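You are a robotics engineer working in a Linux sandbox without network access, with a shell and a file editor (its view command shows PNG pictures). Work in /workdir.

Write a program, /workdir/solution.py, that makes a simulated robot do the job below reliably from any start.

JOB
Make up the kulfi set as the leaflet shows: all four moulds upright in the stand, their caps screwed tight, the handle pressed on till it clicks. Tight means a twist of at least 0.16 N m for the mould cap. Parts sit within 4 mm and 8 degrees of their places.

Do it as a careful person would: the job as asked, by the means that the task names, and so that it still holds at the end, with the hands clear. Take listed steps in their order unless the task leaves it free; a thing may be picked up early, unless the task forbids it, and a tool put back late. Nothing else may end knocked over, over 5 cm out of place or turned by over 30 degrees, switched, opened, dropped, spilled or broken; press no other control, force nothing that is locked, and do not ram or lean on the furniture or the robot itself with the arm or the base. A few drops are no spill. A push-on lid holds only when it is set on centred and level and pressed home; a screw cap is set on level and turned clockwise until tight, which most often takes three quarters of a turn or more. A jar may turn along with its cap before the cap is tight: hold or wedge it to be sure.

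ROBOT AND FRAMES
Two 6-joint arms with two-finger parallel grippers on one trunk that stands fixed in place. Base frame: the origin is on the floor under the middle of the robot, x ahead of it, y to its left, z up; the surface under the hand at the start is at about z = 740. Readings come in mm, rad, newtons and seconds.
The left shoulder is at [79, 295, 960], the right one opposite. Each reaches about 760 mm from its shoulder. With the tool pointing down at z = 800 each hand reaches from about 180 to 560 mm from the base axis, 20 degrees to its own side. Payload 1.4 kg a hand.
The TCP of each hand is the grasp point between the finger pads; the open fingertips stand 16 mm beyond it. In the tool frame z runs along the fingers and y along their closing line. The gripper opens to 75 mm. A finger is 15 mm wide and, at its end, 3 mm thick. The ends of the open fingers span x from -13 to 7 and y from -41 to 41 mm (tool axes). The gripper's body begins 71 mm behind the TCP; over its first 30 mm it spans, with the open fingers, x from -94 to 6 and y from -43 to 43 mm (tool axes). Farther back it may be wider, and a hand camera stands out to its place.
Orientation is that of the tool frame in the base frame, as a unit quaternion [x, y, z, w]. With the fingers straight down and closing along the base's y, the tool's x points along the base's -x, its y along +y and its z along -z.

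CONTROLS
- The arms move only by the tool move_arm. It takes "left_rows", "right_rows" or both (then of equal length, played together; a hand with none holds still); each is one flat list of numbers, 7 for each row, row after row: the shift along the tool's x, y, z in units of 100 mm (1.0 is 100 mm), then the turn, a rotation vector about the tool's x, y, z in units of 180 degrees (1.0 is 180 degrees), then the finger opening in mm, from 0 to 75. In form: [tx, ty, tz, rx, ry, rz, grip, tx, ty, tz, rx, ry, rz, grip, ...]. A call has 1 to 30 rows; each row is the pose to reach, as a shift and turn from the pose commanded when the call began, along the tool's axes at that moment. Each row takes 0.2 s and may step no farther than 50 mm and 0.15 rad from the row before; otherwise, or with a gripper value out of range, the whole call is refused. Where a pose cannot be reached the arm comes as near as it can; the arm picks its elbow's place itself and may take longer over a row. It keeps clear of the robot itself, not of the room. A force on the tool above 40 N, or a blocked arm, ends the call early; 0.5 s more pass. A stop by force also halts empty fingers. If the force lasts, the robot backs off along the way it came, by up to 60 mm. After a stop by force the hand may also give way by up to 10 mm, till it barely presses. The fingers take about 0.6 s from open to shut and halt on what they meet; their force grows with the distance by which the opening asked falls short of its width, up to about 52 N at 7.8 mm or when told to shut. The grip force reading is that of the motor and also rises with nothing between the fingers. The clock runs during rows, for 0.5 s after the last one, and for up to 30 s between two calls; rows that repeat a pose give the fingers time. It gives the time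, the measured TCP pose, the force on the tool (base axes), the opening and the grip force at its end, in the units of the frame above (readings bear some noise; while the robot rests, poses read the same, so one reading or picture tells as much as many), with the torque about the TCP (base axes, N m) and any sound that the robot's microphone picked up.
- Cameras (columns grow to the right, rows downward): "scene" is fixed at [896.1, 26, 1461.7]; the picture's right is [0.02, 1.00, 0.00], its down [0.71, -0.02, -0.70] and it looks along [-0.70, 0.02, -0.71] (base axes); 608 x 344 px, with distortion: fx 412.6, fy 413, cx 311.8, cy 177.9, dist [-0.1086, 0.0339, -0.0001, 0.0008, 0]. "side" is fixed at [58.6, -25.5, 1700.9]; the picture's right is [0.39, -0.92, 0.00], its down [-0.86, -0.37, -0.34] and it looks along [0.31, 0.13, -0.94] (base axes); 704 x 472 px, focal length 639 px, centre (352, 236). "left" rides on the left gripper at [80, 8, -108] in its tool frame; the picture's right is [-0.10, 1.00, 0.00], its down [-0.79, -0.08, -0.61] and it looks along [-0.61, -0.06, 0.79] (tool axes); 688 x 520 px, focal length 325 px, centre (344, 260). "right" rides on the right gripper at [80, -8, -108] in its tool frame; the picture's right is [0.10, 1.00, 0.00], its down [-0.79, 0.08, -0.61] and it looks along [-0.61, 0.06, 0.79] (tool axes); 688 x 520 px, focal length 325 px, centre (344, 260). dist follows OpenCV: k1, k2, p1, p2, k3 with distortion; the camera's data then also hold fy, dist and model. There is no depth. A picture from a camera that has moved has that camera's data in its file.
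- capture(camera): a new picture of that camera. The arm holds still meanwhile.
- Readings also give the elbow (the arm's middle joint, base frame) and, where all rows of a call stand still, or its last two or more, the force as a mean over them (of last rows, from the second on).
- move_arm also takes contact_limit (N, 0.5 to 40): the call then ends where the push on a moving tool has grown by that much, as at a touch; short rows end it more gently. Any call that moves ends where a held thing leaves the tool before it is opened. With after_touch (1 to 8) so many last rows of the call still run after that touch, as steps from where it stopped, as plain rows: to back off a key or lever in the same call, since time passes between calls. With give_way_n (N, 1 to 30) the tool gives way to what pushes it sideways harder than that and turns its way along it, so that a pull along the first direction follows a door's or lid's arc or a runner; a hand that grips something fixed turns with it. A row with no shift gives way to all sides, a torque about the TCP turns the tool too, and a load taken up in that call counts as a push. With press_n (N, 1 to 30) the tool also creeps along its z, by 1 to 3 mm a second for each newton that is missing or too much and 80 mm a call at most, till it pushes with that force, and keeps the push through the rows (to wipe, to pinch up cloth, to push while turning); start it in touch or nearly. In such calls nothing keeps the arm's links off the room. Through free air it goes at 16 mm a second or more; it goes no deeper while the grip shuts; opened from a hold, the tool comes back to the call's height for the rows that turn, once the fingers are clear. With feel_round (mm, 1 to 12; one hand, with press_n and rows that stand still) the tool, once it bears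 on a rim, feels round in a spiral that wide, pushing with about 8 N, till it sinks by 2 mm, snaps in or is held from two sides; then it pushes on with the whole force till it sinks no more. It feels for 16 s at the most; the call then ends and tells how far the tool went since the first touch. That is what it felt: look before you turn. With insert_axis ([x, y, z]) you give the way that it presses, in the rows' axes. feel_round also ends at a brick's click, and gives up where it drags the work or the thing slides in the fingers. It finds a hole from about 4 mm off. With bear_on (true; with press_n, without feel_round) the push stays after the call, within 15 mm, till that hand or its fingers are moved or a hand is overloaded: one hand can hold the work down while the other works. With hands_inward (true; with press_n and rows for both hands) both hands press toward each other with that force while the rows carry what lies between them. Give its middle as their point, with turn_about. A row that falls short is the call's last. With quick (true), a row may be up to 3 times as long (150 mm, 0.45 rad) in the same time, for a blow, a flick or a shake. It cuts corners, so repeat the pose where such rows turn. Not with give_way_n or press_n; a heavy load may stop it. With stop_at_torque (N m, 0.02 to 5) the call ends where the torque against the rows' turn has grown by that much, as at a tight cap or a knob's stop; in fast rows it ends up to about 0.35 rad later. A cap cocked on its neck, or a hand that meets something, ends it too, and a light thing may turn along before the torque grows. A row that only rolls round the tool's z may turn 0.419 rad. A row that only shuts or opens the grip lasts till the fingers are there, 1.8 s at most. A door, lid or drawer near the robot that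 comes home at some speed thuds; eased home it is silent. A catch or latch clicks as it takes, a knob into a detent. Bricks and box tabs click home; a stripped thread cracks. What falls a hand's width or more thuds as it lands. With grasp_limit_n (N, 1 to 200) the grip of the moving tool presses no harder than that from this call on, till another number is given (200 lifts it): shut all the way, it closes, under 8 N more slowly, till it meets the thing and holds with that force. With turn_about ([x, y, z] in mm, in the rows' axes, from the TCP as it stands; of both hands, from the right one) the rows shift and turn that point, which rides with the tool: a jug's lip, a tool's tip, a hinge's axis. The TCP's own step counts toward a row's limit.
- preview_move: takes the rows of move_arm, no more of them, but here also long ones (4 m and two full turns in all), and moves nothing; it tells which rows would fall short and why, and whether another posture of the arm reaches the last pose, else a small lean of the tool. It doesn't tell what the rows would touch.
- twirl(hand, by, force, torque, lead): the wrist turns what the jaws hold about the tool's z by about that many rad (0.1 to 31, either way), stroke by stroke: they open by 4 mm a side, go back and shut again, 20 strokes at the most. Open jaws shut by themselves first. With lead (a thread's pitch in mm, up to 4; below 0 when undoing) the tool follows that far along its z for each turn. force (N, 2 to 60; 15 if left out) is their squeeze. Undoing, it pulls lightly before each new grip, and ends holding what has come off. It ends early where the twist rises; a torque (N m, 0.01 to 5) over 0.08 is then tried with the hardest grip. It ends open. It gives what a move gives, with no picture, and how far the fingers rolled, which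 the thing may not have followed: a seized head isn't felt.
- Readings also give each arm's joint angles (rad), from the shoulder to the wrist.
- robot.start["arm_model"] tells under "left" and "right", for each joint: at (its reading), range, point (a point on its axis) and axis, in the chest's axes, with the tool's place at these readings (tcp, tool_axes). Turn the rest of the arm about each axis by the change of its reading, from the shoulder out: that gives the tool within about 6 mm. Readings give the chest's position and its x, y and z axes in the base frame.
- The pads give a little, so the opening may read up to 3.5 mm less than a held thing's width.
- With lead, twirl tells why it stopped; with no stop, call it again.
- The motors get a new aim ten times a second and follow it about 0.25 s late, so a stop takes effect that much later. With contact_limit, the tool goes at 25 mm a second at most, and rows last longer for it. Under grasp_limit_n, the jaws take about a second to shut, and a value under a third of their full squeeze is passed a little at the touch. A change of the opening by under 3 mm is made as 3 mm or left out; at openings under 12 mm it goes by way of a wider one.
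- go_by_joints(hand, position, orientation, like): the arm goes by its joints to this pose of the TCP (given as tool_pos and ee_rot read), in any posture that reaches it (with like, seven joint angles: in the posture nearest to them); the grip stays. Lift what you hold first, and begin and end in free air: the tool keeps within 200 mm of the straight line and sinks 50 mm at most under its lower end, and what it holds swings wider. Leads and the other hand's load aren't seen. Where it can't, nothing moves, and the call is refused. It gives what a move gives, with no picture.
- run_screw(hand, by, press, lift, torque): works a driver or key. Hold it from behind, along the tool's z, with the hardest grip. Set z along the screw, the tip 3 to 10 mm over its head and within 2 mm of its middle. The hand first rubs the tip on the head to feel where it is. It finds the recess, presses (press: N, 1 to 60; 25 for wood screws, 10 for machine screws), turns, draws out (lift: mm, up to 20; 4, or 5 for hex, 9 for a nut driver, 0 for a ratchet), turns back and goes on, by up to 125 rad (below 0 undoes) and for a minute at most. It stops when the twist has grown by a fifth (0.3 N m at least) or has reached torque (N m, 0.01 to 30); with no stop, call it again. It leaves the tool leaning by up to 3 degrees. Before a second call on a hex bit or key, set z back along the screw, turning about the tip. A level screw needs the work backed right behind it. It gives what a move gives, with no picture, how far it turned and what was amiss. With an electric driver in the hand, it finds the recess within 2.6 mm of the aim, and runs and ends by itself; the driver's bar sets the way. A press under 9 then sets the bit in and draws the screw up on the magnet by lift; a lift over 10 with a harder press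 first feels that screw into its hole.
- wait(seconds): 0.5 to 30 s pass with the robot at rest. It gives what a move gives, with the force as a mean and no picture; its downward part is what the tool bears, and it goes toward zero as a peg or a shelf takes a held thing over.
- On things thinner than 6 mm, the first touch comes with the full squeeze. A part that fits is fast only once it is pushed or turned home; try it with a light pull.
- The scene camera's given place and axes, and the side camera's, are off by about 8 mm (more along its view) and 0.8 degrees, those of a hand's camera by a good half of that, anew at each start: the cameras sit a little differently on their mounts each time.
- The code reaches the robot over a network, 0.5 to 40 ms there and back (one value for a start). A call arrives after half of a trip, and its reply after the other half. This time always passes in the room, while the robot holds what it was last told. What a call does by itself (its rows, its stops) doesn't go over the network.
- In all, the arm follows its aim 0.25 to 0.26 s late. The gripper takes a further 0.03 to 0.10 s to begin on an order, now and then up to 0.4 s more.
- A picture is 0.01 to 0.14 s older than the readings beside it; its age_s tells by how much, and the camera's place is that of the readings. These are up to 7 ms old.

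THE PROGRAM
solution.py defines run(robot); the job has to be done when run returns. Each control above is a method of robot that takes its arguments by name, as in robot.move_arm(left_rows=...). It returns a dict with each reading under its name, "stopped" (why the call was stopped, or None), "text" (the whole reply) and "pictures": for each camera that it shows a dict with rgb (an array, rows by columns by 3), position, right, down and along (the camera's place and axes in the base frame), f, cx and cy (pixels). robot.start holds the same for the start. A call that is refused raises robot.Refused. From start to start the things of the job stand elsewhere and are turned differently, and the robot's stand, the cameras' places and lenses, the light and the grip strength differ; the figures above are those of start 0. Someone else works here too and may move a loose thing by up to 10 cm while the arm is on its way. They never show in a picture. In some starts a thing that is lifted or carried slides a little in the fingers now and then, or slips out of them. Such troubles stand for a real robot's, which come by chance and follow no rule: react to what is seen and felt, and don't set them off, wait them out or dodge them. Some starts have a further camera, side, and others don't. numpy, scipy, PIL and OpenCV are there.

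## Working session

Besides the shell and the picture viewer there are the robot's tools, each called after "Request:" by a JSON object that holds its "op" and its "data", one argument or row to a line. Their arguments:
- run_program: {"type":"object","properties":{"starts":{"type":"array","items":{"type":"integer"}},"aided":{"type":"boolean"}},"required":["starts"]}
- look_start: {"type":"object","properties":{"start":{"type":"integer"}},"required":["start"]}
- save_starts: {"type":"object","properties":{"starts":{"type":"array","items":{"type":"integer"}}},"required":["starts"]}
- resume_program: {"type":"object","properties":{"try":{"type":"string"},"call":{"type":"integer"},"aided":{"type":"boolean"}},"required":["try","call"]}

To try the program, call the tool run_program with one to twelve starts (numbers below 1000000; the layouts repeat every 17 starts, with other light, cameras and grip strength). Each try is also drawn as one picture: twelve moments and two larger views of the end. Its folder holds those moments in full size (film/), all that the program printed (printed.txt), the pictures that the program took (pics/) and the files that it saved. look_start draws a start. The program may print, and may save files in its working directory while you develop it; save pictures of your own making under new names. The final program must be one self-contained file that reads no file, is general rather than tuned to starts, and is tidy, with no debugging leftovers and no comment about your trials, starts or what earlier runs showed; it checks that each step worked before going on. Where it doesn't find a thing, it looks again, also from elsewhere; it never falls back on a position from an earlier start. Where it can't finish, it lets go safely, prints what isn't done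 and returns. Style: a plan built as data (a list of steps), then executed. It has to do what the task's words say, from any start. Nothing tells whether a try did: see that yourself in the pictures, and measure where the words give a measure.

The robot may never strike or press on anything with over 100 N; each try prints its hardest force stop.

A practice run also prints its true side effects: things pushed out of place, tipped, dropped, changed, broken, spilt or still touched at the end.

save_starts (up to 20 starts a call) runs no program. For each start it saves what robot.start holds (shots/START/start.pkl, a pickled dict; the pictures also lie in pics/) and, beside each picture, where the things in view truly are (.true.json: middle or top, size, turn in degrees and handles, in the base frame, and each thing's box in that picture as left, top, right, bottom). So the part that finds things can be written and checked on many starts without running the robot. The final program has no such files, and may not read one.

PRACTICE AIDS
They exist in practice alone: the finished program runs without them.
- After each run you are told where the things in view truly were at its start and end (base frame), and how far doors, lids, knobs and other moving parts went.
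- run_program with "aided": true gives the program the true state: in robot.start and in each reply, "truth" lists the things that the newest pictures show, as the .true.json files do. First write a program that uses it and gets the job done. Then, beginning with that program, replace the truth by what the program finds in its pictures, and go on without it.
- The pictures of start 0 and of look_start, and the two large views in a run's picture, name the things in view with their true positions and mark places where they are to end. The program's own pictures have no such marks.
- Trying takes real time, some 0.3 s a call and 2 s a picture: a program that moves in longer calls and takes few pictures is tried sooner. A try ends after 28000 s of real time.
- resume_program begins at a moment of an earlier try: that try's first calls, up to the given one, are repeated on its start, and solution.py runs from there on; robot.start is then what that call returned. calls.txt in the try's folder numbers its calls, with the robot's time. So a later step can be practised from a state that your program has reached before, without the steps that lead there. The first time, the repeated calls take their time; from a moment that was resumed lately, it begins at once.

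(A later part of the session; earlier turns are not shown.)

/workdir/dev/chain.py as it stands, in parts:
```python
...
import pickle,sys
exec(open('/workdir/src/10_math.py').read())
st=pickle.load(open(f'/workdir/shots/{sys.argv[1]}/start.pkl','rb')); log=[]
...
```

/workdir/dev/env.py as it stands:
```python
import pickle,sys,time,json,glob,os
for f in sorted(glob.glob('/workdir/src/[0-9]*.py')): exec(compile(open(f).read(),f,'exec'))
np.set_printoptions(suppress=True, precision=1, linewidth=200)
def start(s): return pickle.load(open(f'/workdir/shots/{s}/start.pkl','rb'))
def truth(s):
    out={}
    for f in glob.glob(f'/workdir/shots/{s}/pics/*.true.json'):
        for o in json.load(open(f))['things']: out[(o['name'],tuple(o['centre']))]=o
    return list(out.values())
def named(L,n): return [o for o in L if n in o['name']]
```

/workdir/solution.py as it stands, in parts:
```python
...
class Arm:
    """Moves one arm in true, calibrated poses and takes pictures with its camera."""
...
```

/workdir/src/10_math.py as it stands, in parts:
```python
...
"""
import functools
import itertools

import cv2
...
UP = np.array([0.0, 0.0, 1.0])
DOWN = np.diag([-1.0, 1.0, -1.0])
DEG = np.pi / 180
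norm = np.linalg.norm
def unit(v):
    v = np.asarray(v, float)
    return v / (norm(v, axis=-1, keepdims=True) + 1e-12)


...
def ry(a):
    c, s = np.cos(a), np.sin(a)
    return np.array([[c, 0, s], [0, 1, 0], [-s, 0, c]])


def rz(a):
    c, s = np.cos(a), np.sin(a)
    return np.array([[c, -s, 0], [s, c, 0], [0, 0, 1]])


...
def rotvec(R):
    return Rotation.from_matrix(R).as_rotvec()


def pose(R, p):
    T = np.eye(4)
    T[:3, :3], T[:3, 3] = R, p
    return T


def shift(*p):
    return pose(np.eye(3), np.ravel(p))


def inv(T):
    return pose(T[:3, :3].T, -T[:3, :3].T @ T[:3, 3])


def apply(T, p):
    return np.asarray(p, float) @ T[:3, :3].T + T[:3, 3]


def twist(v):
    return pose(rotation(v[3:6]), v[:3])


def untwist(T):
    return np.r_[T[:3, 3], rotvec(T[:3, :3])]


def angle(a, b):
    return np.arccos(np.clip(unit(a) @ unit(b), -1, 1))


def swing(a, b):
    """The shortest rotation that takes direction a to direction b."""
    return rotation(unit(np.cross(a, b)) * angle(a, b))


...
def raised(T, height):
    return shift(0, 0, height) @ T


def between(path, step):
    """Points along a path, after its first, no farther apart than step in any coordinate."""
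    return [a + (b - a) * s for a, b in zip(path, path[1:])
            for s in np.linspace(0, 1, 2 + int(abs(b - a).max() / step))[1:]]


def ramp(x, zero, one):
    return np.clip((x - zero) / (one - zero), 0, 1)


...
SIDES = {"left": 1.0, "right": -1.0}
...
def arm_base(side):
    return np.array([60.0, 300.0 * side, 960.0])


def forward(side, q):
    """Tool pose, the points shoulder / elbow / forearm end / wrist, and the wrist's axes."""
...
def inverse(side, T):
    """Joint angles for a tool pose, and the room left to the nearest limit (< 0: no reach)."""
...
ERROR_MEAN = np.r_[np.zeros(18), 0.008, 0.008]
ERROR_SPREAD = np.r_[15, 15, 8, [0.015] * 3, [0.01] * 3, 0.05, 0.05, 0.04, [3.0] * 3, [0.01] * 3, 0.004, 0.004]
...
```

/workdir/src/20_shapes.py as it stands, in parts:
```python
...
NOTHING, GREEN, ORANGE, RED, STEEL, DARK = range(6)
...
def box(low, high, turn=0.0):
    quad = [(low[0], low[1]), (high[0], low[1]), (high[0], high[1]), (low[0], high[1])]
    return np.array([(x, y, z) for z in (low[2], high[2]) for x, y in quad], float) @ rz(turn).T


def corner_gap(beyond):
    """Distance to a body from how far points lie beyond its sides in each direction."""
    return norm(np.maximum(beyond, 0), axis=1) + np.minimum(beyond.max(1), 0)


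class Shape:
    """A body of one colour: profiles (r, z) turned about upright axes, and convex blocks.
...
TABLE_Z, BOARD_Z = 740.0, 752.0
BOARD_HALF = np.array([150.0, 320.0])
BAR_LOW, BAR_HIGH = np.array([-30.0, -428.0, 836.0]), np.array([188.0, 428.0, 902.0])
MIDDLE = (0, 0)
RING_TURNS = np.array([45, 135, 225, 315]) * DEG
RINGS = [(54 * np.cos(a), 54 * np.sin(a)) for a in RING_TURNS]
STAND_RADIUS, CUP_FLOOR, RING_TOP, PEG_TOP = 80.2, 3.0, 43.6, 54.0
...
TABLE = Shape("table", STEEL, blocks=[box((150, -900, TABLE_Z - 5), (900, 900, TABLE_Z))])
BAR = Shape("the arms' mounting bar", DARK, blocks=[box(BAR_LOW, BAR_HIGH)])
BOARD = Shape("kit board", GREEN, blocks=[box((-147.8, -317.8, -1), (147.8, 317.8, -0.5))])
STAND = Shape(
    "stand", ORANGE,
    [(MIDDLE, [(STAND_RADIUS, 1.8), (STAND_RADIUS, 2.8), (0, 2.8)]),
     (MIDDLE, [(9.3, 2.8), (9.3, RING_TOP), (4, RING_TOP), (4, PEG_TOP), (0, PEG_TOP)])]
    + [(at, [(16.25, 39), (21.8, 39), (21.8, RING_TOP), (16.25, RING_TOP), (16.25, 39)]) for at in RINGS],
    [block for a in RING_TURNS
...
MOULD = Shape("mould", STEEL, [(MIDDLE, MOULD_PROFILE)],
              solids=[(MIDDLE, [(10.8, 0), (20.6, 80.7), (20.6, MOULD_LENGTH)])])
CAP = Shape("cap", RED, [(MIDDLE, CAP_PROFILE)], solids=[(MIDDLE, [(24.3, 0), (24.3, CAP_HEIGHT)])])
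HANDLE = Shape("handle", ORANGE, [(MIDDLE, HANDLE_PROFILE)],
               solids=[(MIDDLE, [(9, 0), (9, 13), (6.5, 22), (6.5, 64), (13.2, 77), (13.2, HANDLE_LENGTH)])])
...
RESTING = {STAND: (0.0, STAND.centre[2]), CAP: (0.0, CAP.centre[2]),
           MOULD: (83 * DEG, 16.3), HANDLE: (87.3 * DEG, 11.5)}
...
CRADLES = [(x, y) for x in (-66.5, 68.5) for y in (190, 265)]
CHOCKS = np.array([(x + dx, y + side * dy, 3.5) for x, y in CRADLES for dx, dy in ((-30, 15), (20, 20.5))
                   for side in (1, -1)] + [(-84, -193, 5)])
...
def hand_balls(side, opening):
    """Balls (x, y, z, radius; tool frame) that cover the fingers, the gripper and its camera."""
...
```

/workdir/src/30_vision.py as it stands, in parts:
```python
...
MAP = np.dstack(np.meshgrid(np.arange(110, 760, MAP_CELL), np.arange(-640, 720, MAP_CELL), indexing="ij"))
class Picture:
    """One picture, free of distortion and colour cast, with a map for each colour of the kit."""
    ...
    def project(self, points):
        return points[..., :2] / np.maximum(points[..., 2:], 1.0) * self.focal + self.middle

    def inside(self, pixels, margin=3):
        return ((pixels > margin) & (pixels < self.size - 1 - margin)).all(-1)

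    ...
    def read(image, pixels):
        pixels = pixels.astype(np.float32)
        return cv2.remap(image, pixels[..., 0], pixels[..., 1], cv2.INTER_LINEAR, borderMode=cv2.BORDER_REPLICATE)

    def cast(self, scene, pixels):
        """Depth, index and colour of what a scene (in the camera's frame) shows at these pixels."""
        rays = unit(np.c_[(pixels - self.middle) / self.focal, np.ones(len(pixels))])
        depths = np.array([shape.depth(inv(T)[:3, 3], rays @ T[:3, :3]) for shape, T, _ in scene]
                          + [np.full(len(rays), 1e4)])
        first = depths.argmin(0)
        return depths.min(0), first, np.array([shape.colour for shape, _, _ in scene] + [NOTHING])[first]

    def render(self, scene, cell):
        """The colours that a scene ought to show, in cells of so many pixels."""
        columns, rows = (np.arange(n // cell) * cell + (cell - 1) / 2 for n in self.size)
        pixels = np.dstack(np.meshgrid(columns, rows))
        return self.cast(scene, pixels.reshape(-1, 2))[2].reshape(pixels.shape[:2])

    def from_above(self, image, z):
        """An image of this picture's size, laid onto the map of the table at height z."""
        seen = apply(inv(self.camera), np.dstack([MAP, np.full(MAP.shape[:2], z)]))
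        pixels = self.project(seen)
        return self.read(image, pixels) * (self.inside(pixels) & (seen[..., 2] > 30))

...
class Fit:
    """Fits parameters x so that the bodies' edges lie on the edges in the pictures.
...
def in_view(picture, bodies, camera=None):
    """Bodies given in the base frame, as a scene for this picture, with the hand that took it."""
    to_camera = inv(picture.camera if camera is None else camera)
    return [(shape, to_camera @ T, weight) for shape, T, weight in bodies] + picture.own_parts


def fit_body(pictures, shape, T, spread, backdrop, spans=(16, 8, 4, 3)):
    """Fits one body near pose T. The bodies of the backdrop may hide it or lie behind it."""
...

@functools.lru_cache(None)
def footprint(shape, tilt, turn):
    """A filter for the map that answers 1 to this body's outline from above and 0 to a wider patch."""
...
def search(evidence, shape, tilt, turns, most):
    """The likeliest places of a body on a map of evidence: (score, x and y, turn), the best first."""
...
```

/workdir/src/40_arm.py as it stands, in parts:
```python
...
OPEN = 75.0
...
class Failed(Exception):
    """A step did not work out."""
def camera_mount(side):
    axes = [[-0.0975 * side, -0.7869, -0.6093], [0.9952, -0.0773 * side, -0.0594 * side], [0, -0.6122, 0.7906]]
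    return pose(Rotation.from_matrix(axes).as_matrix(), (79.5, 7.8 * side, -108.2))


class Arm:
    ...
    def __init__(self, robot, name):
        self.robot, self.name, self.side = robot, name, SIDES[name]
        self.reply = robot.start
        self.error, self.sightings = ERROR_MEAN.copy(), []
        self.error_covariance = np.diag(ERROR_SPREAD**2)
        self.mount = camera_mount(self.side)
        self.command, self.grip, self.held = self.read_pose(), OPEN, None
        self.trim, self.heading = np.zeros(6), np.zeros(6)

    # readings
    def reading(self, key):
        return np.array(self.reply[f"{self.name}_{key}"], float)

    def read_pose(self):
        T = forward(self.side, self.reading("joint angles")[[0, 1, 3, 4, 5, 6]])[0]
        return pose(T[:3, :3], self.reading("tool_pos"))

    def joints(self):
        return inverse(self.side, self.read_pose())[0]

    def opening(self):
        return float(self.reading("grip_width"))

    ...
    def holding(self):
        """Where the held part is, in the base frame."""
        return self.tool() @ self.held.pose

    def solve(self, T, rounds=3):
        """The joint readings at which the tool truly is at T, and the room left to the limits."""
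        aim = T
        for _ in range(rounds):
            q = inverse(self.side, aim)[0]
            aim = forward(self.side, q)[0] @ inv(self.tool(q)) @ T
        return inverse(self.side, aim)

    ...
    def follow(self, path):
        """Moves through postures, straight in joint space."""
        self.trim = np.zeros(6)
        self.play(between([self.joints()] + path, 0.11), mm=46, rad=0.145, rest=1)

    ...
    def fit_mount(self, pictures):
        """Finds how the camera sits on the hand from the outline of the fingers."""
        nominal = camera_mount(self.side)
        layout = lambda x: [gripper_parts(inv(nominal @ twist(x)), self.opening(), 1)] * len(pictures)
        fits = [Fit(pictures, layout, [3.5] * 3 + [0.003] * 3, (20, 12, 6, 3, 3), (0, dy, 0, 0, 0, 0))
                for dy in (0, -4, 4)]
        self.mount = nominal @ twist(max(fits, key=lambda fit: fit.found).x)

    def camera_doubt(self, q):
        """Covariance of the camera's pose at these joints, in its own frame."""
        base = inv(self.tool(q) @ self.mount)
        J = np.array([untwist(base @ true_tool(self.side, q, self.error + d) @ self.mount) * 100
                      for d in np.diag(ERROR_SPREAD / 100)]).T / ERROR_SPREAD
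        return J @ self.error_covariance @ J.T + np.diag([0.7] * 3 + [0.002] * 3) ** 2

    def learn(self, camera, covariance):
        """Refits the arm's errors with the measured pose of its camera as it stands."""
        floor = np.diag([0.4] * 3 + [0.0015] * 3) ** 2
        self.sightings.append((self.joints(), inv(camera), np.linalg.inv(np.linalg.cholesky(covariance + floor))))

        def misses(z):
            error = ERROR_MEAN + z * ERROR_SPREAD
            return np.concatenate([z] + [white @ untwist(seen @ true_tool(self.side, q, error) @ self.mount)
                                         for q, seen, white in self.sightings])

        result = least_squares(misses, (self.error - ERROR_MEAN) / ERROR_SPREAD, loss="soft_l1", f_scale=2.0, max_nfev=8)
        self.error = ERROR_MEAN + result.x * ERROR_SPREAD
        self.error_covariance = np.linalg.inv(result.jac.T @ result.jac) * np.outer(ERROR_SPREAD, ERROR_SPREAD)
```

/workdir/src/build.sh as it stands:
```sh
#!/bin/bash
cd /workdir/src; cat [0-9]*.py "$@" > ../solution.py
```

```bash
cd /workdir; python3 - <<'E'
p='/workdir/src/10_math.py'; s=open(p).read()
s=s.replace('''import functools
import itertools
''','''import collections
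import functools
import itertools
''')
open(p,'w').write(s)
p='/workdir/src/20_shapes.py'; s=open(p).read()
s=s.replace('''BAR_LOW, BAR_HIGH = np.array([-30.0, -428.0, 836.0]), np.array([188.0, 428.0, 902.0])
''','')
s=s.replace('''BAR = Shape("the arms' mounting bar", DARK, blocks=[box(BAR_LOW, BAR_HIGH)])
''','''# The robot's own fixed parts as boxes: the bar under the arms, the two shoulders, the post.
TRUNK = np.array([[(-30, -428, 836), (188, 428, 902)], [(-10, 235, 900), (125, 365, 1030)],
                  [(-10, -365, 900), (125, -235, 1030)], [(-60, -60, 900), (60, 60, 1700)]], float)
BAR = Shape("bar", DARK, blocks=[box(*TRUNK[0])])
''')
open(p,'w').write(s)
E
cat > src/50_world.py <<'E'
# ---------------------------------------------------------------- the table, and ways to handle what is on it

# How a part is taken: the height on its axis, how far the TCP stays behind that, the opening, the widths
# and the squeeze when held, and the tool's leans from the axis (deg) for fitting it and for only carrying it.
Grip = collections.namedtuple("Grip", "height behind opening widths squeeze fitting carrying")
GRIPS = {MOULD: Grip(82, 6, 62, (36, 44), 35, (63, 56, -50), (83, 100, 115, -65, -83, -100, -115)),
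         CAP: Grip(8, 10.5, 64, (43, 50), 200, (0,), (15, 28, 40, -15, -28)),
         HANDLE: Grip(85, 6, 46, (20, 29), 200, (-50, 62, -60, 70), (87, 105, 120, -87, -105, -120)),
         STAND: Grip(47, 14, 30, (3, 21), 200, (), (10, 20, 30, 0))}
SPINS = np.arange(0, 360, 15) * DEG
# The height of a part's lower end over the stand's foot, when it is home and when it just begins to enter.
HOME = {MOULD: CUP_FLOOR, CAP: 88.5, HANDLE: RING_TOP}
ENTRY = {MOULD: RING_TOP, CAP: 100.5, HANDLE: PEG_TOP}
APPROACH, HOVER = 45.0, 15.0
WORK_REACH = (240.0, 440.0)

Hold = collections.namedtuple("Hold", "cost arm lean pick place")


class Part:
    def __init__(self, shape, T):
        self.shape, self.pose = shape, T

    def middle(self):
        return apply(self.pose, self.shape.centre)


def lying(shape, xy, turn, floor=BOARD_Z):
    """The pose of a part at rest on a level surface."""
    tilt, height = RESTING[shape]
    return pose(rz(turn) @ ry(tilt), (*xy, floor + height)) @ shift(-shape.centre)


def grasp(shape, lean, spin):
    """The tool's pose in a part's frame."""
    grip = GRIPS[shape]
    return pose(rz(spin) @ ry(-lean * DEG) @ DOWN, (0, 0, grip.height)) @ shift(0, 0, -grip.behind)


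def backed(T, distance=APPROACH):
    return T @ shift(0, 0, -distance)


def aligned(tool, held, goal):
    """The tool pose next to this one that lays the axis of the held part on that of the goal."""
    now = tool @ held
    return pose(swing(now[:3, 2], goal[:3, 2]), goal[:3, 3]) @ shift(-now[:3, 3]) @ tool


class World:
    """The board, the stand, the loose parts, and the parts fitted to the stand by (shape, ring)."""

    def __init__(self, board, stand):
        self.board, self.stand = Part(BOARD, board), Part(STAND, stand)
        self.loose, self.fitted = [], {}

    def parts(self, without=()):
        return [part for part in (self.stand, *self.loose, *self.fitted.values()) if part not in without]

    def backdrop(self, *without):
        bodies = [part for part in (self.board, *self.parts()) if part not in without]
        return [(TABLE, np.eye(4), 0), (BAR, np.eye(4), 0)] + [(part.shape, part.pose, 0) for part in bodies]

    def seat(self, shape, ring, heights=HOME):
        return self.stand.pose @ shift(*(MIDDLE if ring is None else RINGS[ring]), heights[shape])

    def move(self, part, T):
        step = T @ inv(part.pose)
        for each in [part, *(self.fitted.values() if part is self.stand else ())]:
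            each.pose = step @ each.pose

    def beyond_board(self, points):
        return (abs(apply(inv(self.board.pose), points)[..., :2]) - BOARD_HALF).max(-1)

    def floor(self, points):
        return np.where(self.beyond_board(points) < 3, BOARD_Z, TABLE_Z)

    # clearance
    def gaps(self, points, without=()):
        """How far each point is from the robot's trunk, the leaflet, the chocks and the parts."""
        on_board = apply(inv(self.board.pose), points)
        gaps = [corner_gap(np.maximum(low - points, points - high)) - 10 for low, high in TRUNK]
        gaps.append((BOARD_HALF[0] + 12 + 0.55 * on_board[:, 2] - on_board[:, 0]) * 0.87 + 4)
        gaps.append(norm(on_board[:, None] - CHOCKS, axis=2).min(1) - 3)
        for part in self.parts(without):
            if norm(points - part.middle(), axis=1).min() < part.shape.radius + 80:
                gaps.append(part.shape.gap(apply(inv(part.pose), points)))
        return np.min(gaps, 0)

    def clearance(self, arm, q, opening, held=None, without=()):
        """The least gap round the hand, the wrist and a held part. The floor may come a little nearer."""
        T, (_, (_, elbow, forearm, wrist), pitch) = arm.tool(q), forward(arm.side, q)
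        hand = hand_balls(arm.side, round(opening))
        links = np.array([wrist, wrist - 45 * pitch[:, 0], forearm, (elbow + 2 * forearm) / 3])
        points, radii = np.vstack([apply(T, hand[:, :3]), links]), np.r_[hand[:, 3], [45] * len(links)]
        if held:
            skin = apply(T @ held.pose, held.shape.points[::7])
            points, radii = np.vstack([points, skin]), np.r_[radii, np.zeros(len(skin))]
        return (np.minimum(self.gaps(points, without), points[:, 2] - self.floor(points) + 5) - radii).min()

    def risk(self, arm, poses, opening, without=()):
        """Grows as reach or clearance gets tight on a way through these poses; infinite where it is barred."""
        if min(inverse(arm.side, T)[1] for T in poses) < -0.15:
            return np.inf
        worst = 0.0
        for T in poses:
            q, room = arm.solve(T, 1)
            gap = self.clearance(arm, q, opening, without=without) if room > 0.09 else -1
            if gap < 1:
                return np.inf
            worst = max(worst, ramp(room, 0.4, 0.09) ** 2 + 2 * ramp(gap, 9, 1) ** 2)
        return worst

    def route(self, arm, goal):
        """Postures that take the arm to a goal posture over everything, lifting from the shoulder."""
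        start, best = arm.joints(), (-np.inf, None)
        lifted = lambda q, by: q - by * np.eye(6)[1]
        clear = lambda q: self.clearance(arm, q, arm.opening(), arm.held)
        ends = clear(start), clear(goal)
        for first, last in sorted(itertools.product((0, 0.14, 0.3, 0.5), repeat=2), key=sum):
            path = [lifted(start, first), lifted(goal, last), goal]
            spare = min(clear(q) - min(25, ends[0] + 60 * norm(q - start), ends[1] + 60 * norm(q - goal))
                        for q in between([start] + path, 0.05))
            if spare > -2:
                return path
            best = max(best, (spare, path), key=lambda option: option[0])
        if best[0] < -18:
            raise Failed(f"no free way for the {arm.name} arm")
        return best[1]

    # grasps
    def best_spin(self, arm, shape, T, lean, entry=0.0, without=()):
        """Risk and tool pose of the best way round to hold a part at pose T, which it enters from entry above."""
        best = (np.inf, None)
        for spin in SPINS[::6] if shape is STAND else SPINS:
            tool = T @ grasp(shape, lean, spin)
            level = abs(tool[2, 1]) if abs(T[2, 2]) < 0.6 else 0.0
            if tool[2, 2] < -0.3 and level < 0.55:
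                poses = [tool, backed(tool), backed(tool, 15)] + [raised(tool, h) for h in (entry / 2, entry) if entry]
                cost = (self.risk(arm, poses, GRIPS[shape].opening, without) + 3 * level**2
                        + 0.1 * (inverse(arm.side, tool)[0][4:] - (np.pi / 2, 0)) @ np.diag([2, 0.5])
                        @ (inverse(arm.side, tool)[0][4:] - (np.pi / 2, 0)))
                best = min(best, (cost, tool), key=lambda option: option[0])
        return best

    def transfer(self, arms, part, goal, leans, entry=0.0, at=None):
        """The best Hold that takes a part (as it lies, or at another pose) to a goal, or None."""
        holds = []
        for arm, (rank, lean) in itertools.product(arms, enumerate(leans)):
            cost, pick = self.best_spin(arm, part.shape, part.pose if at is None else at, lean, without=[part])
            if cost < min([hold.cost for hold in holds], default=np.inf):
                more, place = self.best_spin(arm, part.shape, goal, lean, entry, [part])
                holds.append(Hold(cost + more + 0.08 * rank, arm, lean, pick, place))
        return min((hold for hold in holds if hold.cost < np.inf), key=lambda hold: hold.cost, default=None)

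    def fitting(self, arms, part, ring, at=None):
        shape = part.shape
        entry = ENTRY[shape] - HOME[shape] + HOVER
        return self.transfer(arms, part, self.seat(shape, ring), GRIPS[shape].fitting, entry, at)

    def carrying(self, arms, part, goal):
        leans = sorted(GRIPS[part.shape].fitting + GRIPS[part.shape].carrying,
                       key=lambda lean: abs(abs(lean) - RESTING[part.shape][0] / DEG))
        return self.transfer(arms, part, goal, leans)

    # free places
    def board_grid(self, margin, pitch):
        xs, ys = (np.arange(-half, half + 1, pitch) for half in BOARD_HALF - margin)
        return apply(self.board.pose, [(x, y, 0) for x in xs for y in ys])[:, :2]

    def spots(self, part, shunned=None):
        """Poses in which a part could be set aside, the handiest first, away from a shunned pose of the stand."""
        shape, spots = part.shape, []
        if shape is MOULD:
            heading = np.arctan2(*self.board.pose[1::-1, 0])
            spots = [lying(shape, apply(self.board.pose, (*at, 0))[:2], heading) for at in CRADLES]
            spots = [T for T in spots if all(norm(other.middle() - apply(T, shape.centre)) > 60
                                             for other in self.parts([part]))]
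        flat = []
        for xy in self.board_grid(shape.radius + 5, 30):
            side = min(SIDES.values(), key=lambda side: norm(xy - arm_base(side)[:2]))
            out = xy - arm_base(side)[:2]
            for turn in (0,) if shape is CAP else (0, np.pi):
                T = lying(shape, xy, np.arctan2(out[1], out[0]) + turn)
                gap = self.gaps(apply(T, shape.points[::5]), [part]).min()
                if gap > 15 and (shunned is None or norm(xy - shunned[:2, 3]) > STAND_RADIUS + shape.radius + 25):
                    flat.append((abs(norm(out) - 330) + 0.1 * norm(xy - part.middle()[:2]) + 4 * max(45 - gap, 0), T))
        return spots + [T for _, T in sorted(flat, key=lambda spot: spot[0])]

    def handy(self, T):
        """Whether with the stand at pose T each ring is in good reach of an arm that points down."""
        rings = apply(T, [(*at, 0) for at in RINGS])[:, :2]
        spans = np.array([norm(rings - arm_base(side)[:2], axis=1) for side in SIDES.values()])
        return ((spans > WORK_REACH[0]) & (spans < WORK_REACH[1])).any(0).all()


E
cat > /tmp/t.py <<'E'
exec(open('/workdir/dev/env.py').read())
class R: start=start(0)
arms=[Arm(R,n) for n in SIDES]
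L=arms[0]
for bx in (365,):
  for sx in (330,350,370,390,410,430):
    row=[]
    for sy in (-60,-30,0,30,60,90,120):
        w=World(shift(465,55,752),shift(sx,sy,752)); t=time.time()
        order=sorted(range(4),key=lambda r:-norm(w.seat(MOULD,r)[:2,3]-arm_base(1)[:2])); c=[]
        for r in order:
            c.append(w.best_spin(L,MOULD,w.seat(MOULD,r),63,56)[0]); w.fitted[MOULD,r]=Part(MOULD,w.seat(MOULD,r))
        for r in order: w.fitted[CAP,r]=Part(CAP,w.seat(CAP,r))
        h=[[w.best_spin(a,HANDLE,w.seat(HANDLE,None),l,26)[0] for l in (-50,62)] for a in arms]
        row.append('%d m%.1f h%s'%(w.handy(w.stand.pose),max(c),'/'.join('%.1f'%x for x in np.ravel(h))))
    print(sx,' | '.join(row))
print(time.time()-t)
E
python3 /tmp/t.py
```

```text
330 1 m0.1 h0.3/0.0/0.3/0.1 | 1 m0.2 h0.3/0.0/0.3/0.1 | 1 m0.2 h0.3/0.0/0.3/0.0 | 1 m0.2 h0.3/0.1/0.3/0.0 | 1 m0.3 h0.3/0.1/0.3/0.0 | 1 m0.3 h0.3/0.2/0.4/0.0 | 1 m0.5 h0.3/0.2/0.6/0.0
350 1 m0.1 h0.3/0.0/0.3/0.1 | 1 m0.1 h0.3/0.0/0.3/0.0 | 1 m0.2 h0.3/0.0/0.3/0.0 | 1 m0.2 h0.3/0.0/0.3/0.0 | 1 m0.3 h0.3/0.1/0.3/0.0 | 1 m0.3 h0.3/0.1/0.4/0.0 | 1 m0.3 h0.3/0.1/0.5/0.0
370 0 m0.0 h0.3/0.0/0.3/0.0 | 0 m0.1 h0.3/0.0/0.4/0.0 | 1 m0.1 h0.3/0.0/0.3/0.0 | 0 m0.1 h0.4/0.0/0.3/0.0 | 0 m0.2 h0.3/0.0/0.3/0.0 | 1 m0.2 h0.3/0.1/0.3/0.0 | 1 m0.2 h0.2/0.1/0.4/0.0
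390 0 m0.0 h0.3/0.0/0.3/0.0 | 0 m0.1 h0.4/0.0/0.3/0.0 | 0 m0.1 h0.3/0.0/0.3/0.0 | 0 m0.1 h0.3/0.0/0.4/0.0 | 0 m0.2 h0.3/0.0/0.3/0.0 | 0 m0.2 h0.3/0.0/0.3/0.0 | 1 m0.3 h0.2/0.1/0.4/0.0
410 0 m0.0 h0.7/0.0/0.3/0.0 | 0 m0.0 h0.4/0.0/0.3/0.0 | 0 m0.1 h0.3/0.0/0.3/0.0 | 0 m0.1 h0.3/0.0/0.4/0.0 | 0 m0.2 h0.3/0.0/0.7/0.0 | 0 m0.2 h0.3/0.0/0.6/0.0 | 0 m0.2 h0.2/0.0/0.5/0.0
430 0 m0.0 h0.9/0.0/0.3/0.0 | 0 m0.0 h0.3/0.0/0.3/0.0 | 0 m0.0 h0.3/0.0/0.3/0.0 | 0 m0.1 h0.3/0.0/0.3/0.0 | 0 m0.1 h0.3/0.0/0.9/0.0 | 0 m0.1 h0.3/0.0/0.9/0.0 | 0 m0.1 h0.3/0.0/0.7/0.0
0.43726015090942383
```

```bash
cd /workdir; python3 - <<'E'
p='/workdir/src/50_world.py'; s=open(p).read()
s=s.replace('''                cost = (self.risk(arm, poses, GRIPS[shape].opening, without) + 3 * level**2
                        + 0.1 * (inverse(arm.side, tool)[0][4:] - (np.pi / 2, 0)) @ np.diag([2, 0.5])
                        @ (inverse(arm.side, tool)[0][4:] - (np.pi / 2, 0)))
''','''                cost = self.risk(arm, poses, GRIPS[shape].opening, without) + 3 * level**2 + strain(arm, tool)
''')
s=s.replace('''class World:''','''def strain(arm, T):
    """A small cost for a wrist that is bent or rolled far from its middle."""
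    q = inverse(arm.side, T)[0]
    return 0.2 * (q[4] - np.pi / 2) ** 2 + 0.05 * q[5] ** 2


class World:''')
s=s.replace("WORK_REACH = (240.0, 440.0)","NEAREST, FARTHEST = 240.0, 452.0")
s=s.replace('''    def handy(self, T):
        """Whether with the stand at pose T each ring is in good reach of an arm that points down."""
        rings = apply(T, [(*at, 0) for at in RINGS])[:, :2]
        spans = np.array([norm(rings - arm_base(side)[:2], axis=1) for side in SIDES.values()])
        return ((spans > WORK_REACH[0]) & (spans < WORK_REACH[1])).any(0).all()
''','''    def in_the_way(self, T):
        """The loose parts that would touch the stand at pose T."""
        return [part for part in self.loose
                if norm(apply(inv(T) @ part.pose, part.shape.points)[:, :2], axis=1).min() < STAND_RADIUS + 10]

    def work_places(self):
        """Poses of the stand, the least trouble first, in which every ring is in good reach."""
        places = []
        for xy in self.board_grid(STAND_RADIUS + 4, 8):
            T = pose(self.stand.pose[:3, :3], (*xy, BOARD_Z))
            chocks = norm(apply(self.board.pose, CHOCKS)[:, :2] - xy, axis=1).min()
            if spare_reach(T) > 14 and chocks > STAND_RADIUS + 15:
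                places.append((norm(xy - self.stand.pose[:2, 3]) + 45 * len(self.in_the_way(T)), T))
        return [T for _, T in sorted(places, key=lambda place: place[0])]
''')
s=s.replace('''class World:''','''def spare_reach(T):
    """With the stand at pose T, how well within reach of an arm that points down its worst ring is."""
    rings = apply(T, [(*at, 0) for at in RINGS])[:, :2]
    spans = np.array([norm(rings - arm_base(side)[:2], axis=1) for side in SIDES.values()])
    return np.minimum(spans - NEAREST, FARTHEST - spans).max(0).min()


class World:''')
open(p,'w').write(s)

p='/workdir/src/40_arm.py'; s=open(p).read()
s=s.replace('''    def learn(self, camera, covariance):
        """Refits the arm's errors with the measured pose of its camera as it stands."""
        floor = np.diag([0.4] * 3 + [0.0015] * 3) ** 2
        self.sightings.append((self.joints(), inv(camera), np.linalg.inv(np.linalg.cholesky(covariance + floor))))

''','''    def add_sighting(self, camera, covariance):
        """Notes the measured pose of the camera with the arm as it stands."""
        floor = np.diag([0.4] * 3 + [0.0015] * 3) ** 2
        self.sightings.append((self.joints(), inv(camera), np.linalg.inv(np.linalg.cholesky(covariance + floor))))

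    def fit_errors(self):
''')
s=s.replace('''        self.error, self.sightings = ERROR_MEAN.copy(), []
        self.error_covariance = np.diag(ERROR_SPREAD**2)
        self.mount = camera_mount(self.side)
''','''        self.forget()
''')
s=s.replace('''    # readings
''','''    def forget(self):
        """Drops the calibration."""
        self.error, self.error_covariance = ERROR_MEAN, np.diag(ERROR_SPREAD**2)
        self.mount, self.sightings = camera_mount(self.side), []

    # readings
''')
open(p,'w').write(s)

p='/workdir/src/30_vision.py'; s=open(p).read()
s=s.replace('''    def from_above(self, image, z):''','''    def displacement(self, scene, colour, cell=4, reach=25):
        """By how many pixels what has this colour lies off the place where the scene puts it."""
        drawn = (self.render(scene, cell) == colour).astype(np.float32)
        seen = cv2.resize(self.colours[colour], drawn.shape[::-1], interpolation=cv2.INTER_AREA)
        pattern = 1.5 * drawn - 0.5 * cv2.dilate(drawn, np.ones((7, 7), np.uint8))
        scores = cv2.matchTemplate(np.pad(seen, reach), pattern, cv2.TM_CCORR)
        return (np.array(cv2.minMaxLoc(scores)[3]) - reach) * cell

    def from_above(self, image, z):''')
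s=s.replace('''@functools.lru_cache(None)
def footprint''','''def presence(pictures, shape, T, backdrop):
    """How much of a body's colour shows where it would make a difference, from 0 to 1."""
    inner = shape.points * (0.6, 0.6, 1)
    inner[:, 2] = np.clip(inner[:, 2], 3, inner[:, 2].max() - 3)
    votes = []
    for picture in pictures:
        scene = in_view(picture, [(shape, T, 0)] + backdrop)
        seen = apply(scene[0][1], inner)
        pixels = picture.project(seen)
        pixels = pixels[picture.inside(pixels) & (seen[:, 2] > 15)]
        if len(pixels):
            telling = (picture.cast(scene, pixels)[1] == 0) & (picture.cast(scene[1:], pixels)[2] != shape.colour)
            colours = [shape.colour, DARK] if shape.colour == STEEL else [shape.colour]
            votes += list(np.max([picture.read(picture.colours[c], pixels[None])[0] for c in colours], 0)[telling])
    return np.mean(votes) if len(votes) > 10 else None


@functools.lru_cache(None)
def footprint''')
open(p,'w').write(s)
E
cat > src/60_workplace.py <<'E'
# ---------------------------------------------------------------- getting about and looking

COUNTS = {CAP: 4, HANDLE: 1, MOULD: 4}
PLACES = [(shape, ring) for shape in (MOULD, CAP) for ring in range(4)] + [(HANDLE, None)]
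SIGHT_LINE = unit((0, -0.38, 1))
SURVEYS = [[(-40, 80), (-20, 260), (100, 170)], [(-120, 150), (40, 20), (120, 320), (-90, 360)]]
LEVEL = (8, 8, 1.0, 0.006, 0.006, 0.2)
ANYHOW = (8, 8, 8, 0.25, 0.25, 0.25)


def good(fit):
    return fit.share > 0.5 and fit.found > 12


class Workplace:
    """Moves the two arms about the table, one at a time, and keeps track of what is on it."""

    def __init__(self, robot):
        self.robot, self.world = robot, None
        self.arms = [Arm(robot, name) for name in SIDES]

    # getting about
    def park(self, *arms):
        for arm in arms or self.arms:
            goal = inverse(arm.side, pose(rz(arm.side * 40 * DEG) @ DOWN, (245, arm.side * 470, 1000)))[0]
            if abs(arm.joints() - goal).max() > 0.1:
                arm.follow(self.world.route(arm, goal) if self.world else [goal])

    def travel(self, arm, T):
        self.park(*[other for other in self.arms if other is not arm])
        q, room = arm.solve(T)
        if room < 0:
            raise Failed(f"the {arm.name} arm cannot reach {T[:3, 3].round()}")
        arm.follow(self.world.route(arm, q))

    def viewpoints(self, arm, point, distance, pitches, rolls=(0,)):
        """Tool poses, well clear of everything, that put a point into the free half of the hand's picture."""
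        out = point - arm_base(arm.side)
        for yaw, pitch, roll in itertools.product((0, -20, 20, -45, 45), pitches, rolls):
            R = rz(np.arctan2(out[1], out[0]) + yaw * DEG) @ ry(-pitch * DEG) @ DOWN @ rz(roll * DEG)
            T = pose(R, point - R @ apply(arm.mount, SIGHT_LINE * distance))
            q, room = arm.solve(T, 1)
            if room > 0.2 and T[2, 3] > BOARD_Z + 95 and self.world.clearance(arm, q, OPEN) > 35:
                yield T

    def view(self, arm, point, distance):
        """Takes a picture of a point from as steeply above as the arm can."""
        for pitch in (-10, 0, 12, 25, 40, -25):
            for T in self.viewpoints(arm, point, distance, [pitch]):
                self.travel(arm, T)
                return [self.look(arm)]
        return []

    def look(self, arm):
        """A picture from the hand. What the hand holds is measured afresh in it."""
        picture, held = arm.look(), arm.held
        if held:
            for spans in ((12, 6, 3, 3), (30, 20, 12, 6, 3, 3)):
                fit = fit_body([picture], held.shape, arm.holding(), [4] * 3 + [0.12] * 3, self.world.backdrop(), spans)
                if good(fit):
                    break
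            else:
                raise Failed(f"the {held.shape.name} is not in the fingers as it should be")
            held.pose = inv(arm.tool()) @ fit.pose
            picture.own_parts.append((held.shape, inv(arm.mount) @ held.pose, 0))
        return picture

    # calibration
    def overview(self):
        """The poses of the board and the stand as the fixed camera shows them."""
        picture = Picture(self.robot.capture(camera="scene")["pictures"]["scene"], on_hand=False)
        score, xy, turn = search(picture.from_above(picture.colours[GREEN], BOARD_Z), BOARD, 0.0,
                                 np.arange(-12, 13, 3) * DEG, 1)[0]
        board = fit_body([picture], BOARD, pose(rz(turn), (*xy, BOARD_Z)), (15, 15, 0.1, 1e-4, 1e-4, 0.05),
                         [(TABLE, np.eye(4), 0)], (8, 4, 3)).pose
        stand = self.find_stand([picture], World(board, board))
        if score < 0.25 or stand is None:
            raise Failed("the kit board and the stand do not show in the scene camera")
        return board, stand

    def calibrate(self):
        """Measures each arm's errors against the stand, which has to stay put meanwhile."""
        self.park()
        self.world = World(*self.overview())
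        for arm in self.arms:
            self.calibrate_arm(arm)
        self.park()
        if norm(self.overview()[1][:3, 3] - self.world.stand.pose[:3, 3]) > 4:
            raise Failed("the stand has moved during the calibration")

    def calibrate_arm(self, arm):
        arm.forget()
        middle, pictures = self.world.stand.middle(), []
        views = [*self.viewpoints(arm, middle, 215, (-20, 0, 20), (-95, -50, 0, 50, 95)),
                 *self.viewpoints(arm, middle, 290, (-15, 15), (-70, 0, 70)),
                 *self.viewpoints(arm, middle, 230, (40, 55))]
        postures = [arm.solve(T, 1)[0] for T in views]
        doubt = lambda q: np.diag(arm.camera_doubt(q)) @ ([1] * 3 + [200**2] * 3)
        for _ in range(min(14, len(views))):
            rating = [doubt(q) if pictures else T[2, 3] - 200 * strain(arm, T) for q, T in zip(postures, views)]
            index = int(np.argmax(rating))
            postures.pop(index)
            self.travel(arm, views.pop(index))
            if not pictures:
                arm.fit_mount([arm.look()])
            pictures.append(self.sight_stand(arm))
            if len(arm.sightings) == 9:
                arm.fit_mount(pictures[:6])
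                return arm.fit_errors()
        raise Failed(f"the {arm.name} camera does not see the stand well enough")

    def sight_stand(self, arm):
        """Measures the camera's pose from its picture of the stand, and refits the arm's errors."""
        picture = arm.look()
        bodies = [(STAND, self.world.stand.pose, 1)] + self.world.backdrop(self.world.stand)
        root = 3 * np.linalg.cholesky(arm.camera_doubt(arm.joints()))
        layout = lambda x: [in_view(picture, bodies, picture.camera @ twist(root @ x))]
        fit = Fit([picture], layout, np.ones(6), (14, 8, 4, 3))
        if fit.share < 0.75:
            right, down = picture.displacement(layout(np.zeros(6))[0], ORANGE) / picture.focal
            start = np.linalg.solve(root, (0, 0, 0, down, -right, 0))
            fit = max(fit, Fit([picture], layout, np.ones(6), (24, 16, 12, 8, 4, 3), start), key=lambda f: f.found)
        if fit.share > 0.6 and fit.found > 80:
            arm.add_sighting(picture.camera @ twist(root @ fit.x), root @ fit.covariance @ root.T)
            arm.fit_errors()
        return picture

    # finding things
    def find_stand(self, pictures, world):
        """The stand's pose, turned as nearly as may be as it was; None if it does not show."""
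        orange = np.max([picture.from_above(picture.colours[ORANGE], BOARD_Z + 15) for picture in pictures], 0)
        orange *= apply(inv(world.board.pose), np.dstack([MAP, MAP[..., 0]]))[..., 0] < BOARD_HALF[0] + 10
        orange *= world.beyond_board(np.dstack([MAP, MAP[..., 0]])) < 100
        xy = search(orange, STAND, 0.0, [0.0], 1)[0][1]
        best = None
        for turn in np.array([0, 18, -18, 36, -36]) * DEG:
            trial = World(world.board.pose, world.stand.pose)
            trial.fitted = {place: Part(part.shape, part.pose) for place, part in world.fitted.items()}
            trial.move(trial.stand, pose(rz(turn) @ world.stand.pose[:3, :3], (*xy, BOARD_Z)))
            fit = fit_body(pictures, STAND, trial.stand.pose, (15, 15, 0.1, 1e-4, 1e-4, 0.15),
                           trial.backdrop(trial.stand), (14, 8, 5, 3, 3))
            best = max(best or fit, fit, key=lambda f: f.found)
        return best.pose if good(best) else None

    def refit(self, pictures, part, spread, spans=(16, 8, 4, 3)):
        """Corrects a part's pose from pictures. Tells whether it showed where it was thought to be."""
        fit = fit_body(pictures, part.shape, part.pose, spread, self.world.backdrop(part), spans)
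        if good(fit):
            self.world.move(part, fit.pose)
        return good(fit)

    def fit_loose(self, pictures, shape, T, backdrop):
        """Fits a loose part as lying flat and, if that is much better, as propped up on something."""
        flat = fit_body(pictures, shape, T, LEVEL, backdrop)
        if flat.share > 0.85:
            return flat
        propped = fit_body(pictures, shape, T, ANYHOW, backdrop, (16, 12, 8, 5, 3, 3))
        return propped if propped.found > 1.1 * flat.found else flat

    def evidence(self, pictures, shape):
        """A map of where the pictures show this shape's colour that nothing known accounts for."""
        known = [(BAR, np.eye(4), 0)] + [(part.shape, part.pose, 0) for part in self.world.parts()]
        total, weight = 0, 1e-3
        for picture in pictures:
            free = (picture.render(in_view(picture, known), 4) == NOTHING).astype(np.float32)
            free = cv2.resize(cv2.erode(free, np.ones((3, 3), np.uint8)), tuple(picture.size))
            z = BOARD_Z + RESTING[shape][1]
            near = (300 / norm(np.dstack([MAP, np.full(MAP.shape[:2], z)]) - picture.camera[:3, 3], axis=2)) ** 6
            total = total + near * picture.from_above(picture.colours[shape.colour] * free, z)
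            weight = weight + near * picture.from_above(free, z)
        cells = np.dstack([MAP, MAP[..., 0]])
        allowed = self.world.beyond_board(cells) < (-4 if shape is MOULD else 120)
        return total / weight * allowed * (apply(inv(self.world.board.pose), cells)[..., 0] < BOARD_HALF[0] + 30)

    def find_loose(self, pictures):
        """Finds the parts that are not on the stand. Tells whether all of them showed."""
        world = self.world
        world.loose = []
        for shape, count in COUNTS.items():
            wanted = count - sum(part.shape is shape for part in world.fitted.values())
            turns = [0.0] if shape is CAP else np.arange(0, 360, 10) * DEG
            places = search(self.evidence(pictures, shape), shape, RESTING[shape][0], turns, wanted + 3) if wanted else []
            for score, xy, turn in places:
                if wanted and score > 0.15:
                    point = np.r_[xy, BOARD_Z]
                    nearest = sorted(pictures, key=lambda picture: norm(picture.camera[:3, 3] - point))[:4]
                    fit = max((self.fit_loose(nearest, shape, lying(shape, xy, turn + flip, world.floor(point)), world.backdrop())
                               for flip in ((0,) if shape is CAP else (0, np.pi))), key=lambda f: f.found)
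                    if good(fit):
                        world.loose.append(Part(shape, fit.pose))
                        wanted -= 1
        return len(world.loose) + len(world.fitted) == len(PLACES)

    def find_fitted(self, pictures):
        """Brings up to date which parts sit on the stand."""
        world = self.world
        for place in PLACES:
            part = world.fitted.pop(place, None) or Part(place[0], world.seat(*place))
            if (presence(pictures, part.shape, part.pose, world.backdrop()) or 0) > 0.6:
                world.fitted[place] = part

    def survey(self):
        """Looks over the table and finds everything; if something is missing, from more places."""
        world, pictures = self.world, []
        for points in SURVEYS:
            for arm in self.arms:
                arm.grip = OPEN
                for x, y in points:
                    pictures += self.view(arm, apply(world.board.pose, (x, arm.side * y, 0)), 320)
            world.loose = []
            self.refit(pictures, world.board, (10, 10, 0.1, 1e-4, 1e-4, 0.02))
            if not self.refit(pictures, world.stand, LEVEL):
                stand = self.find_stand(pictures, world)
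                if stand is None:
                    continue
                world.move(world.stand, stand)
            self.find_fitted(pictures)
            if self.find_loose(pictures):
                return


E
cat > dev/d_common.py <<'E'
# ---- dev only
import pickle, time, traceback
np.set_printoptions(suppress=True, precision=1, linewidth=200)
class Tap:
    """records all calls"""
    def __init__(s, robot): s._r=robot; s.start=robot.start; s.Refused=robot.Refused; s.log=[]; s.truth={}; s.note(robot.start); s.t0=time.time(); s.busy=0
    def note(s, r):
        for n in {o['name'] for o in r.get('truth') or []}: s.truth[n]=[o for o in r['truth'] if o['name']==n]
    def __getattr__(s, name):
        def f(**k):
            t=time.time(); r=getattr(s._r,name)(**k); s.busy+=time.time()-t; s.log.append((name,k,r)); s.note(r)
            if name!='capture':
                ex=[l for l in extra(r) if not l.startswith('stops so far')]
                if ex: print('    >>',len(s.log),*ex)
            return r
        return f
def extra(r):
    return [l for l in r['text'].split('\n') if not l.startswith(('left_','right_','t:','chest','left joints','right joints'))]
def show(a,tag=''):
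    T=a.tool(); r=a.reply; h=a.name; e=a.read_pose()[:3,3]-a.command[:3,3]
    print(f'#{len(a.robot.log)}',tag,h,'t',r['t'],T[:3,3],'z',np.degrees(T[:2,2]),'lag',e,'F',r[h+'_ft_force'],'M',r[h+'_wrist_torque'],'g',r[h+'_grip_width'],r[h+'_grasp_force'])
TRUE_NAME={'stand':'kulfi stand','mould':'kulfi mould','cap':'mould cap','handle':'stand handle','kit board':'green kit board'}
def versus(robot,shape,T):
    c=apply(T,shape.centre); L=robot.truth.get(TRUE_NAME[shape.name]); txt=f'{shape.name} {c} tilt {np.degrees(angle(T[:3,2],UP)):.1f} dir {np.degrees(np.arctan2(T[1,2],T[0,2])):.0f}'
    if not L: return txt
    o=min(L,key=lambda o:norm(np.array(o['centre'])-c)); return txt+f" | true {o['centre']} tilt {o['tilt']} off {c-o['centre']}"
def P(x,y,z,yaw=0,pitch=0,roll=0): return pose(rz(yaw*DEG)@ry(-pitch*DEG)@DOWN@rz(roll*DEG),[x,y,z])
E
cat > dev/d1.py <<'E'
_Fit=Fit
def run(robot):
    robot=Tap(robot); w=Workplace(robot)
    old=Arm.add_sighting
    def add(a,cam,cov):
        d=untwist(inv(a.tool()@a.mount)@cam); print('  sighting',a.name,len(robot.log),d[:3],np.degrees(d[3:]),'sd',np.sqrt(np.diag(cov))[:3],'doubt',np.sqrt(np.diag(a.camera_doubt(a.joints())))[:3]); old(a,cam,cov)
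    Arm.add_sighting=add
    try:
        w.calibrate(); print('time',time.time()-robot.t0,robot.busy)
        for a in w.arms: print(a.name,a.error[:3],np.degrees(a.error[3:12]),a.error[12:15],np.degrees(a.error[15:]),a.mount[:3,3])
        w.survey(); print('time',time.time()-robot.t0,robot.busy)
        robot.note(robot.start)
        for p in [w.world.board]+w.world.parts(): print(versus(robot,p.shape,p.pose))
    except Exception: traceback.print_exc()
    pickle.dump(robot.log,open('log.pkl','wb'))
E
src/build.sh ../dev/d_common.py ../dev/d1.py; cat > /tmp/t.py <<'E'
exec(open('/workdir/dev/env.py').read())
class R:
    def capture(s,camera): return s.start
for k in range(17):
    r=R(); r.start=start(k); w=Workplace(r); t=time.time()
    try:
        b,s=w.overview(); T=truth(k)
        print(k,b[:2,3]-named(T,'board')[0]['centre'][:2],np.degrees(rotvec(b[:3,:3]))[2].round(1),s[:2,3]-named(T,'kulfi stand')[0]['centre'][:2],np.degrees(rotvec(s[:3,:3]))[2].round(1),round(time.time()-t,1))
        w.world=World(b,s); m=w.world.stand.middle()
        print('   ',[(len(list(w.viewpoints(a, m, 215, (-20, 0, 20), (-95, -50, 0, 50, 95)))),len(list(w.viewpoints(a, m, 290, (-15, 15), (-70, 0, 70)))),len(list(w.viewpoints(a, m, 230, (40, 55))))) for a in w.arms])
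    except Failed as e: print(k,e)
E
python3 /tmp/t.py
```

```text
0 [-12.3  -7.4] 0.5 [-12.3  -8.4] 0.6 0.8
    [(39, 13, 4), (23, 13, 5)]
1 [ 8.2 -4.7] -1.0 [8.6 1.8] -0.7 0.4
    [(21, 11, 10), (0, 0, 9)]
2 [12.9 12.1] -1.1 [13.4  7.5] -0.7 0.4
    [(35, 13, 5), (19, 9, 6)]
3 [-12.3  -7.4] -0.3 [-11.3  -6.7] 0.0 0.4
    [(42, 13, 3), (17, 7, 6)]
4 the kit board and the stand do not show in the scene camera
5 [-7.1  3.2] -0.4 [-7.3  4. ] -0.2 0.4
    [(19, 9, 10), (8, 0, 10)]
6 [1.9 1.2] -1.2 [4.3 5.6] -1.3 0.4
    [(25, 13, 8), (13, 4, 9)]
7 [-0.9 -9.7] -0.0 [ 0.1 -8.1] 0.1 0.4
    [(21, 10, 8), (21, 11, 8)]
8 [7.3 5.3] 0.2 [7.7 7.5] 0.3 0.4
    [(42, 13, 3), (10, 4, 6)]
9 [8.5 7.5] -0.5 [8.3 7.9] -0.5 0.4
    [(29, 13, 9), (3, 0, 9)]
10 [-3.1 10.2] -0.9 [-3.4 11.2] -1.0 0.4
    [(42, 13, 3), (22, 13, 4)]
11 [-14.2  -9.2] 0.1 [-14.4 -11.7] 0.2 0.4
    [(16, 7, 7), (28, 13, 7)]
12 [17.4 -6.2] 0.7 [18.3 -0.8] 0.5 0.4
    [(10, 2, 10), (10, 2, 10)]
13 [15.3  7.3] 0.8 [15.8  7.8] 0.8 0.4
    [(25, 13, 6), (23, 13, 6)]
14 [17.4 -8.9] 0.4 [13.8 -5.9] 0.3 0.4
    [(10, 3, 10), (10, 4, 10)]
15 [-4.1 -7.7] -0.1 [-4.  -1.1] 0.2 0.4
    [(25, 13, 8), (15, 6, 9)]
16 [-4.1 26.1] 0.9 [-3.7 21.9] 0.3 0.4
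    [(31, 13, 4), (40, 13, 3)]
```

```bash
cd /workdir; python3 - <<'E'
p='/workdir/src/60_workplace.py'; s=open(p).read()
s=s.replace("SIGHT_LINE = unit((0, -0.38, 1))","SIGHT_LINES = unit([(0, -0.38, 1), (0, -0.1, 1), (0.55, -0.25, 1), (-0.55, -0.25, 1)])")
s=s.replace('''    def viewpoints(self, arm, point, distance, pitches, rolls=(0,)):''','''    def viewpoints(self, arm, point, distance, pitches, rolls=(0,), lines=SIGHT_LINES):''')
s=s.replace('''        for yaw, pitch, roll in itertools.product((0, -20, 20, -45, 45), pitches, rolls):''','''        for line, yaw, pitch, roll in itertools.product(lines, (0, -30, 30), pitches, rolls):''')
s=s.replace("apply(arm.mount, SIGHT_LINE * distance)","apply(arm.mount, line * distance)")
s=s.replace("self.viewpoints(arm, point, distance, [pitch]):","self.viewpoints(arm, point, distance, [pitch], lines=SIGHT_LINES[:1]):")
s=s.replace('''        views = [*self.viewpoints(arm, middle, 215, (-20, 0, 20), (-95, -50, 0, 50, 95)),
                 *self.viewpoints(arm, middle, 290, (-15, 15), (-70, 0, 70)),
                 *self.viewpoints(arm, middle, 230, (40, 55))]
''','''        views = [*self.viewpoints(arm, middle, 220, (-20, 0, 22), (-90, -40, 0, 40, 90)),
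                 *self.viewpoints(arm, middle, 300, (-12, 12), (-70, 0, 70)),
                 *self.viewpoints(arm, middle, 240, (42, 58))]
        views = views[::1 + len(views) // 100]
''')
open(p,'w').write(s)
E
sed -i 's/215, (-20, 0, 20), (-95, -50, 0, 50, 95)/220, (-20, 0, 22), (-90, -40, 0, 40, 90)/; s/290, (-15, 15)/300, (-12, 12)/; s/230, (40, 55)/240, (42,58)/' /tmp/t.py; python3 /tmp/t.py | grep '^  '; src/build.sh ../dev/d_common.py ../dev/d1.py
```

```text
    [(58, 23, 3), (43, 20, 4)]
    [(30, 21, 9), (2, 5, 8)]
    [(57, 23, 5), (25, 16, 6)]
    [(65, 29, 4), (22, 14, 6)]
    [(29, 19, 9), (10, 11, 8)]
    [(51, 25, 7), (20, 14, 7)]
    [(30, 19, 7), (30, 20, 7)]
    [(68, 26, 4), (19, 10, 6)]
    [(54, 25, 7), (6, 7, 7)]
    [(59, 27, 2), (41, 20, 3)]
    [(22, 18, 6), (51, 22, 6)]
    [(15, 14, 9), (15, 13, 9)]
    [(51, 22, 5), (46, 22, 5)]
    [(15, 14, 9), (15, 14, 9)]
    [(50, 24, 6), (22, 15, 7)]
    [(44, 22, 3), (54, 23, 3)]
```

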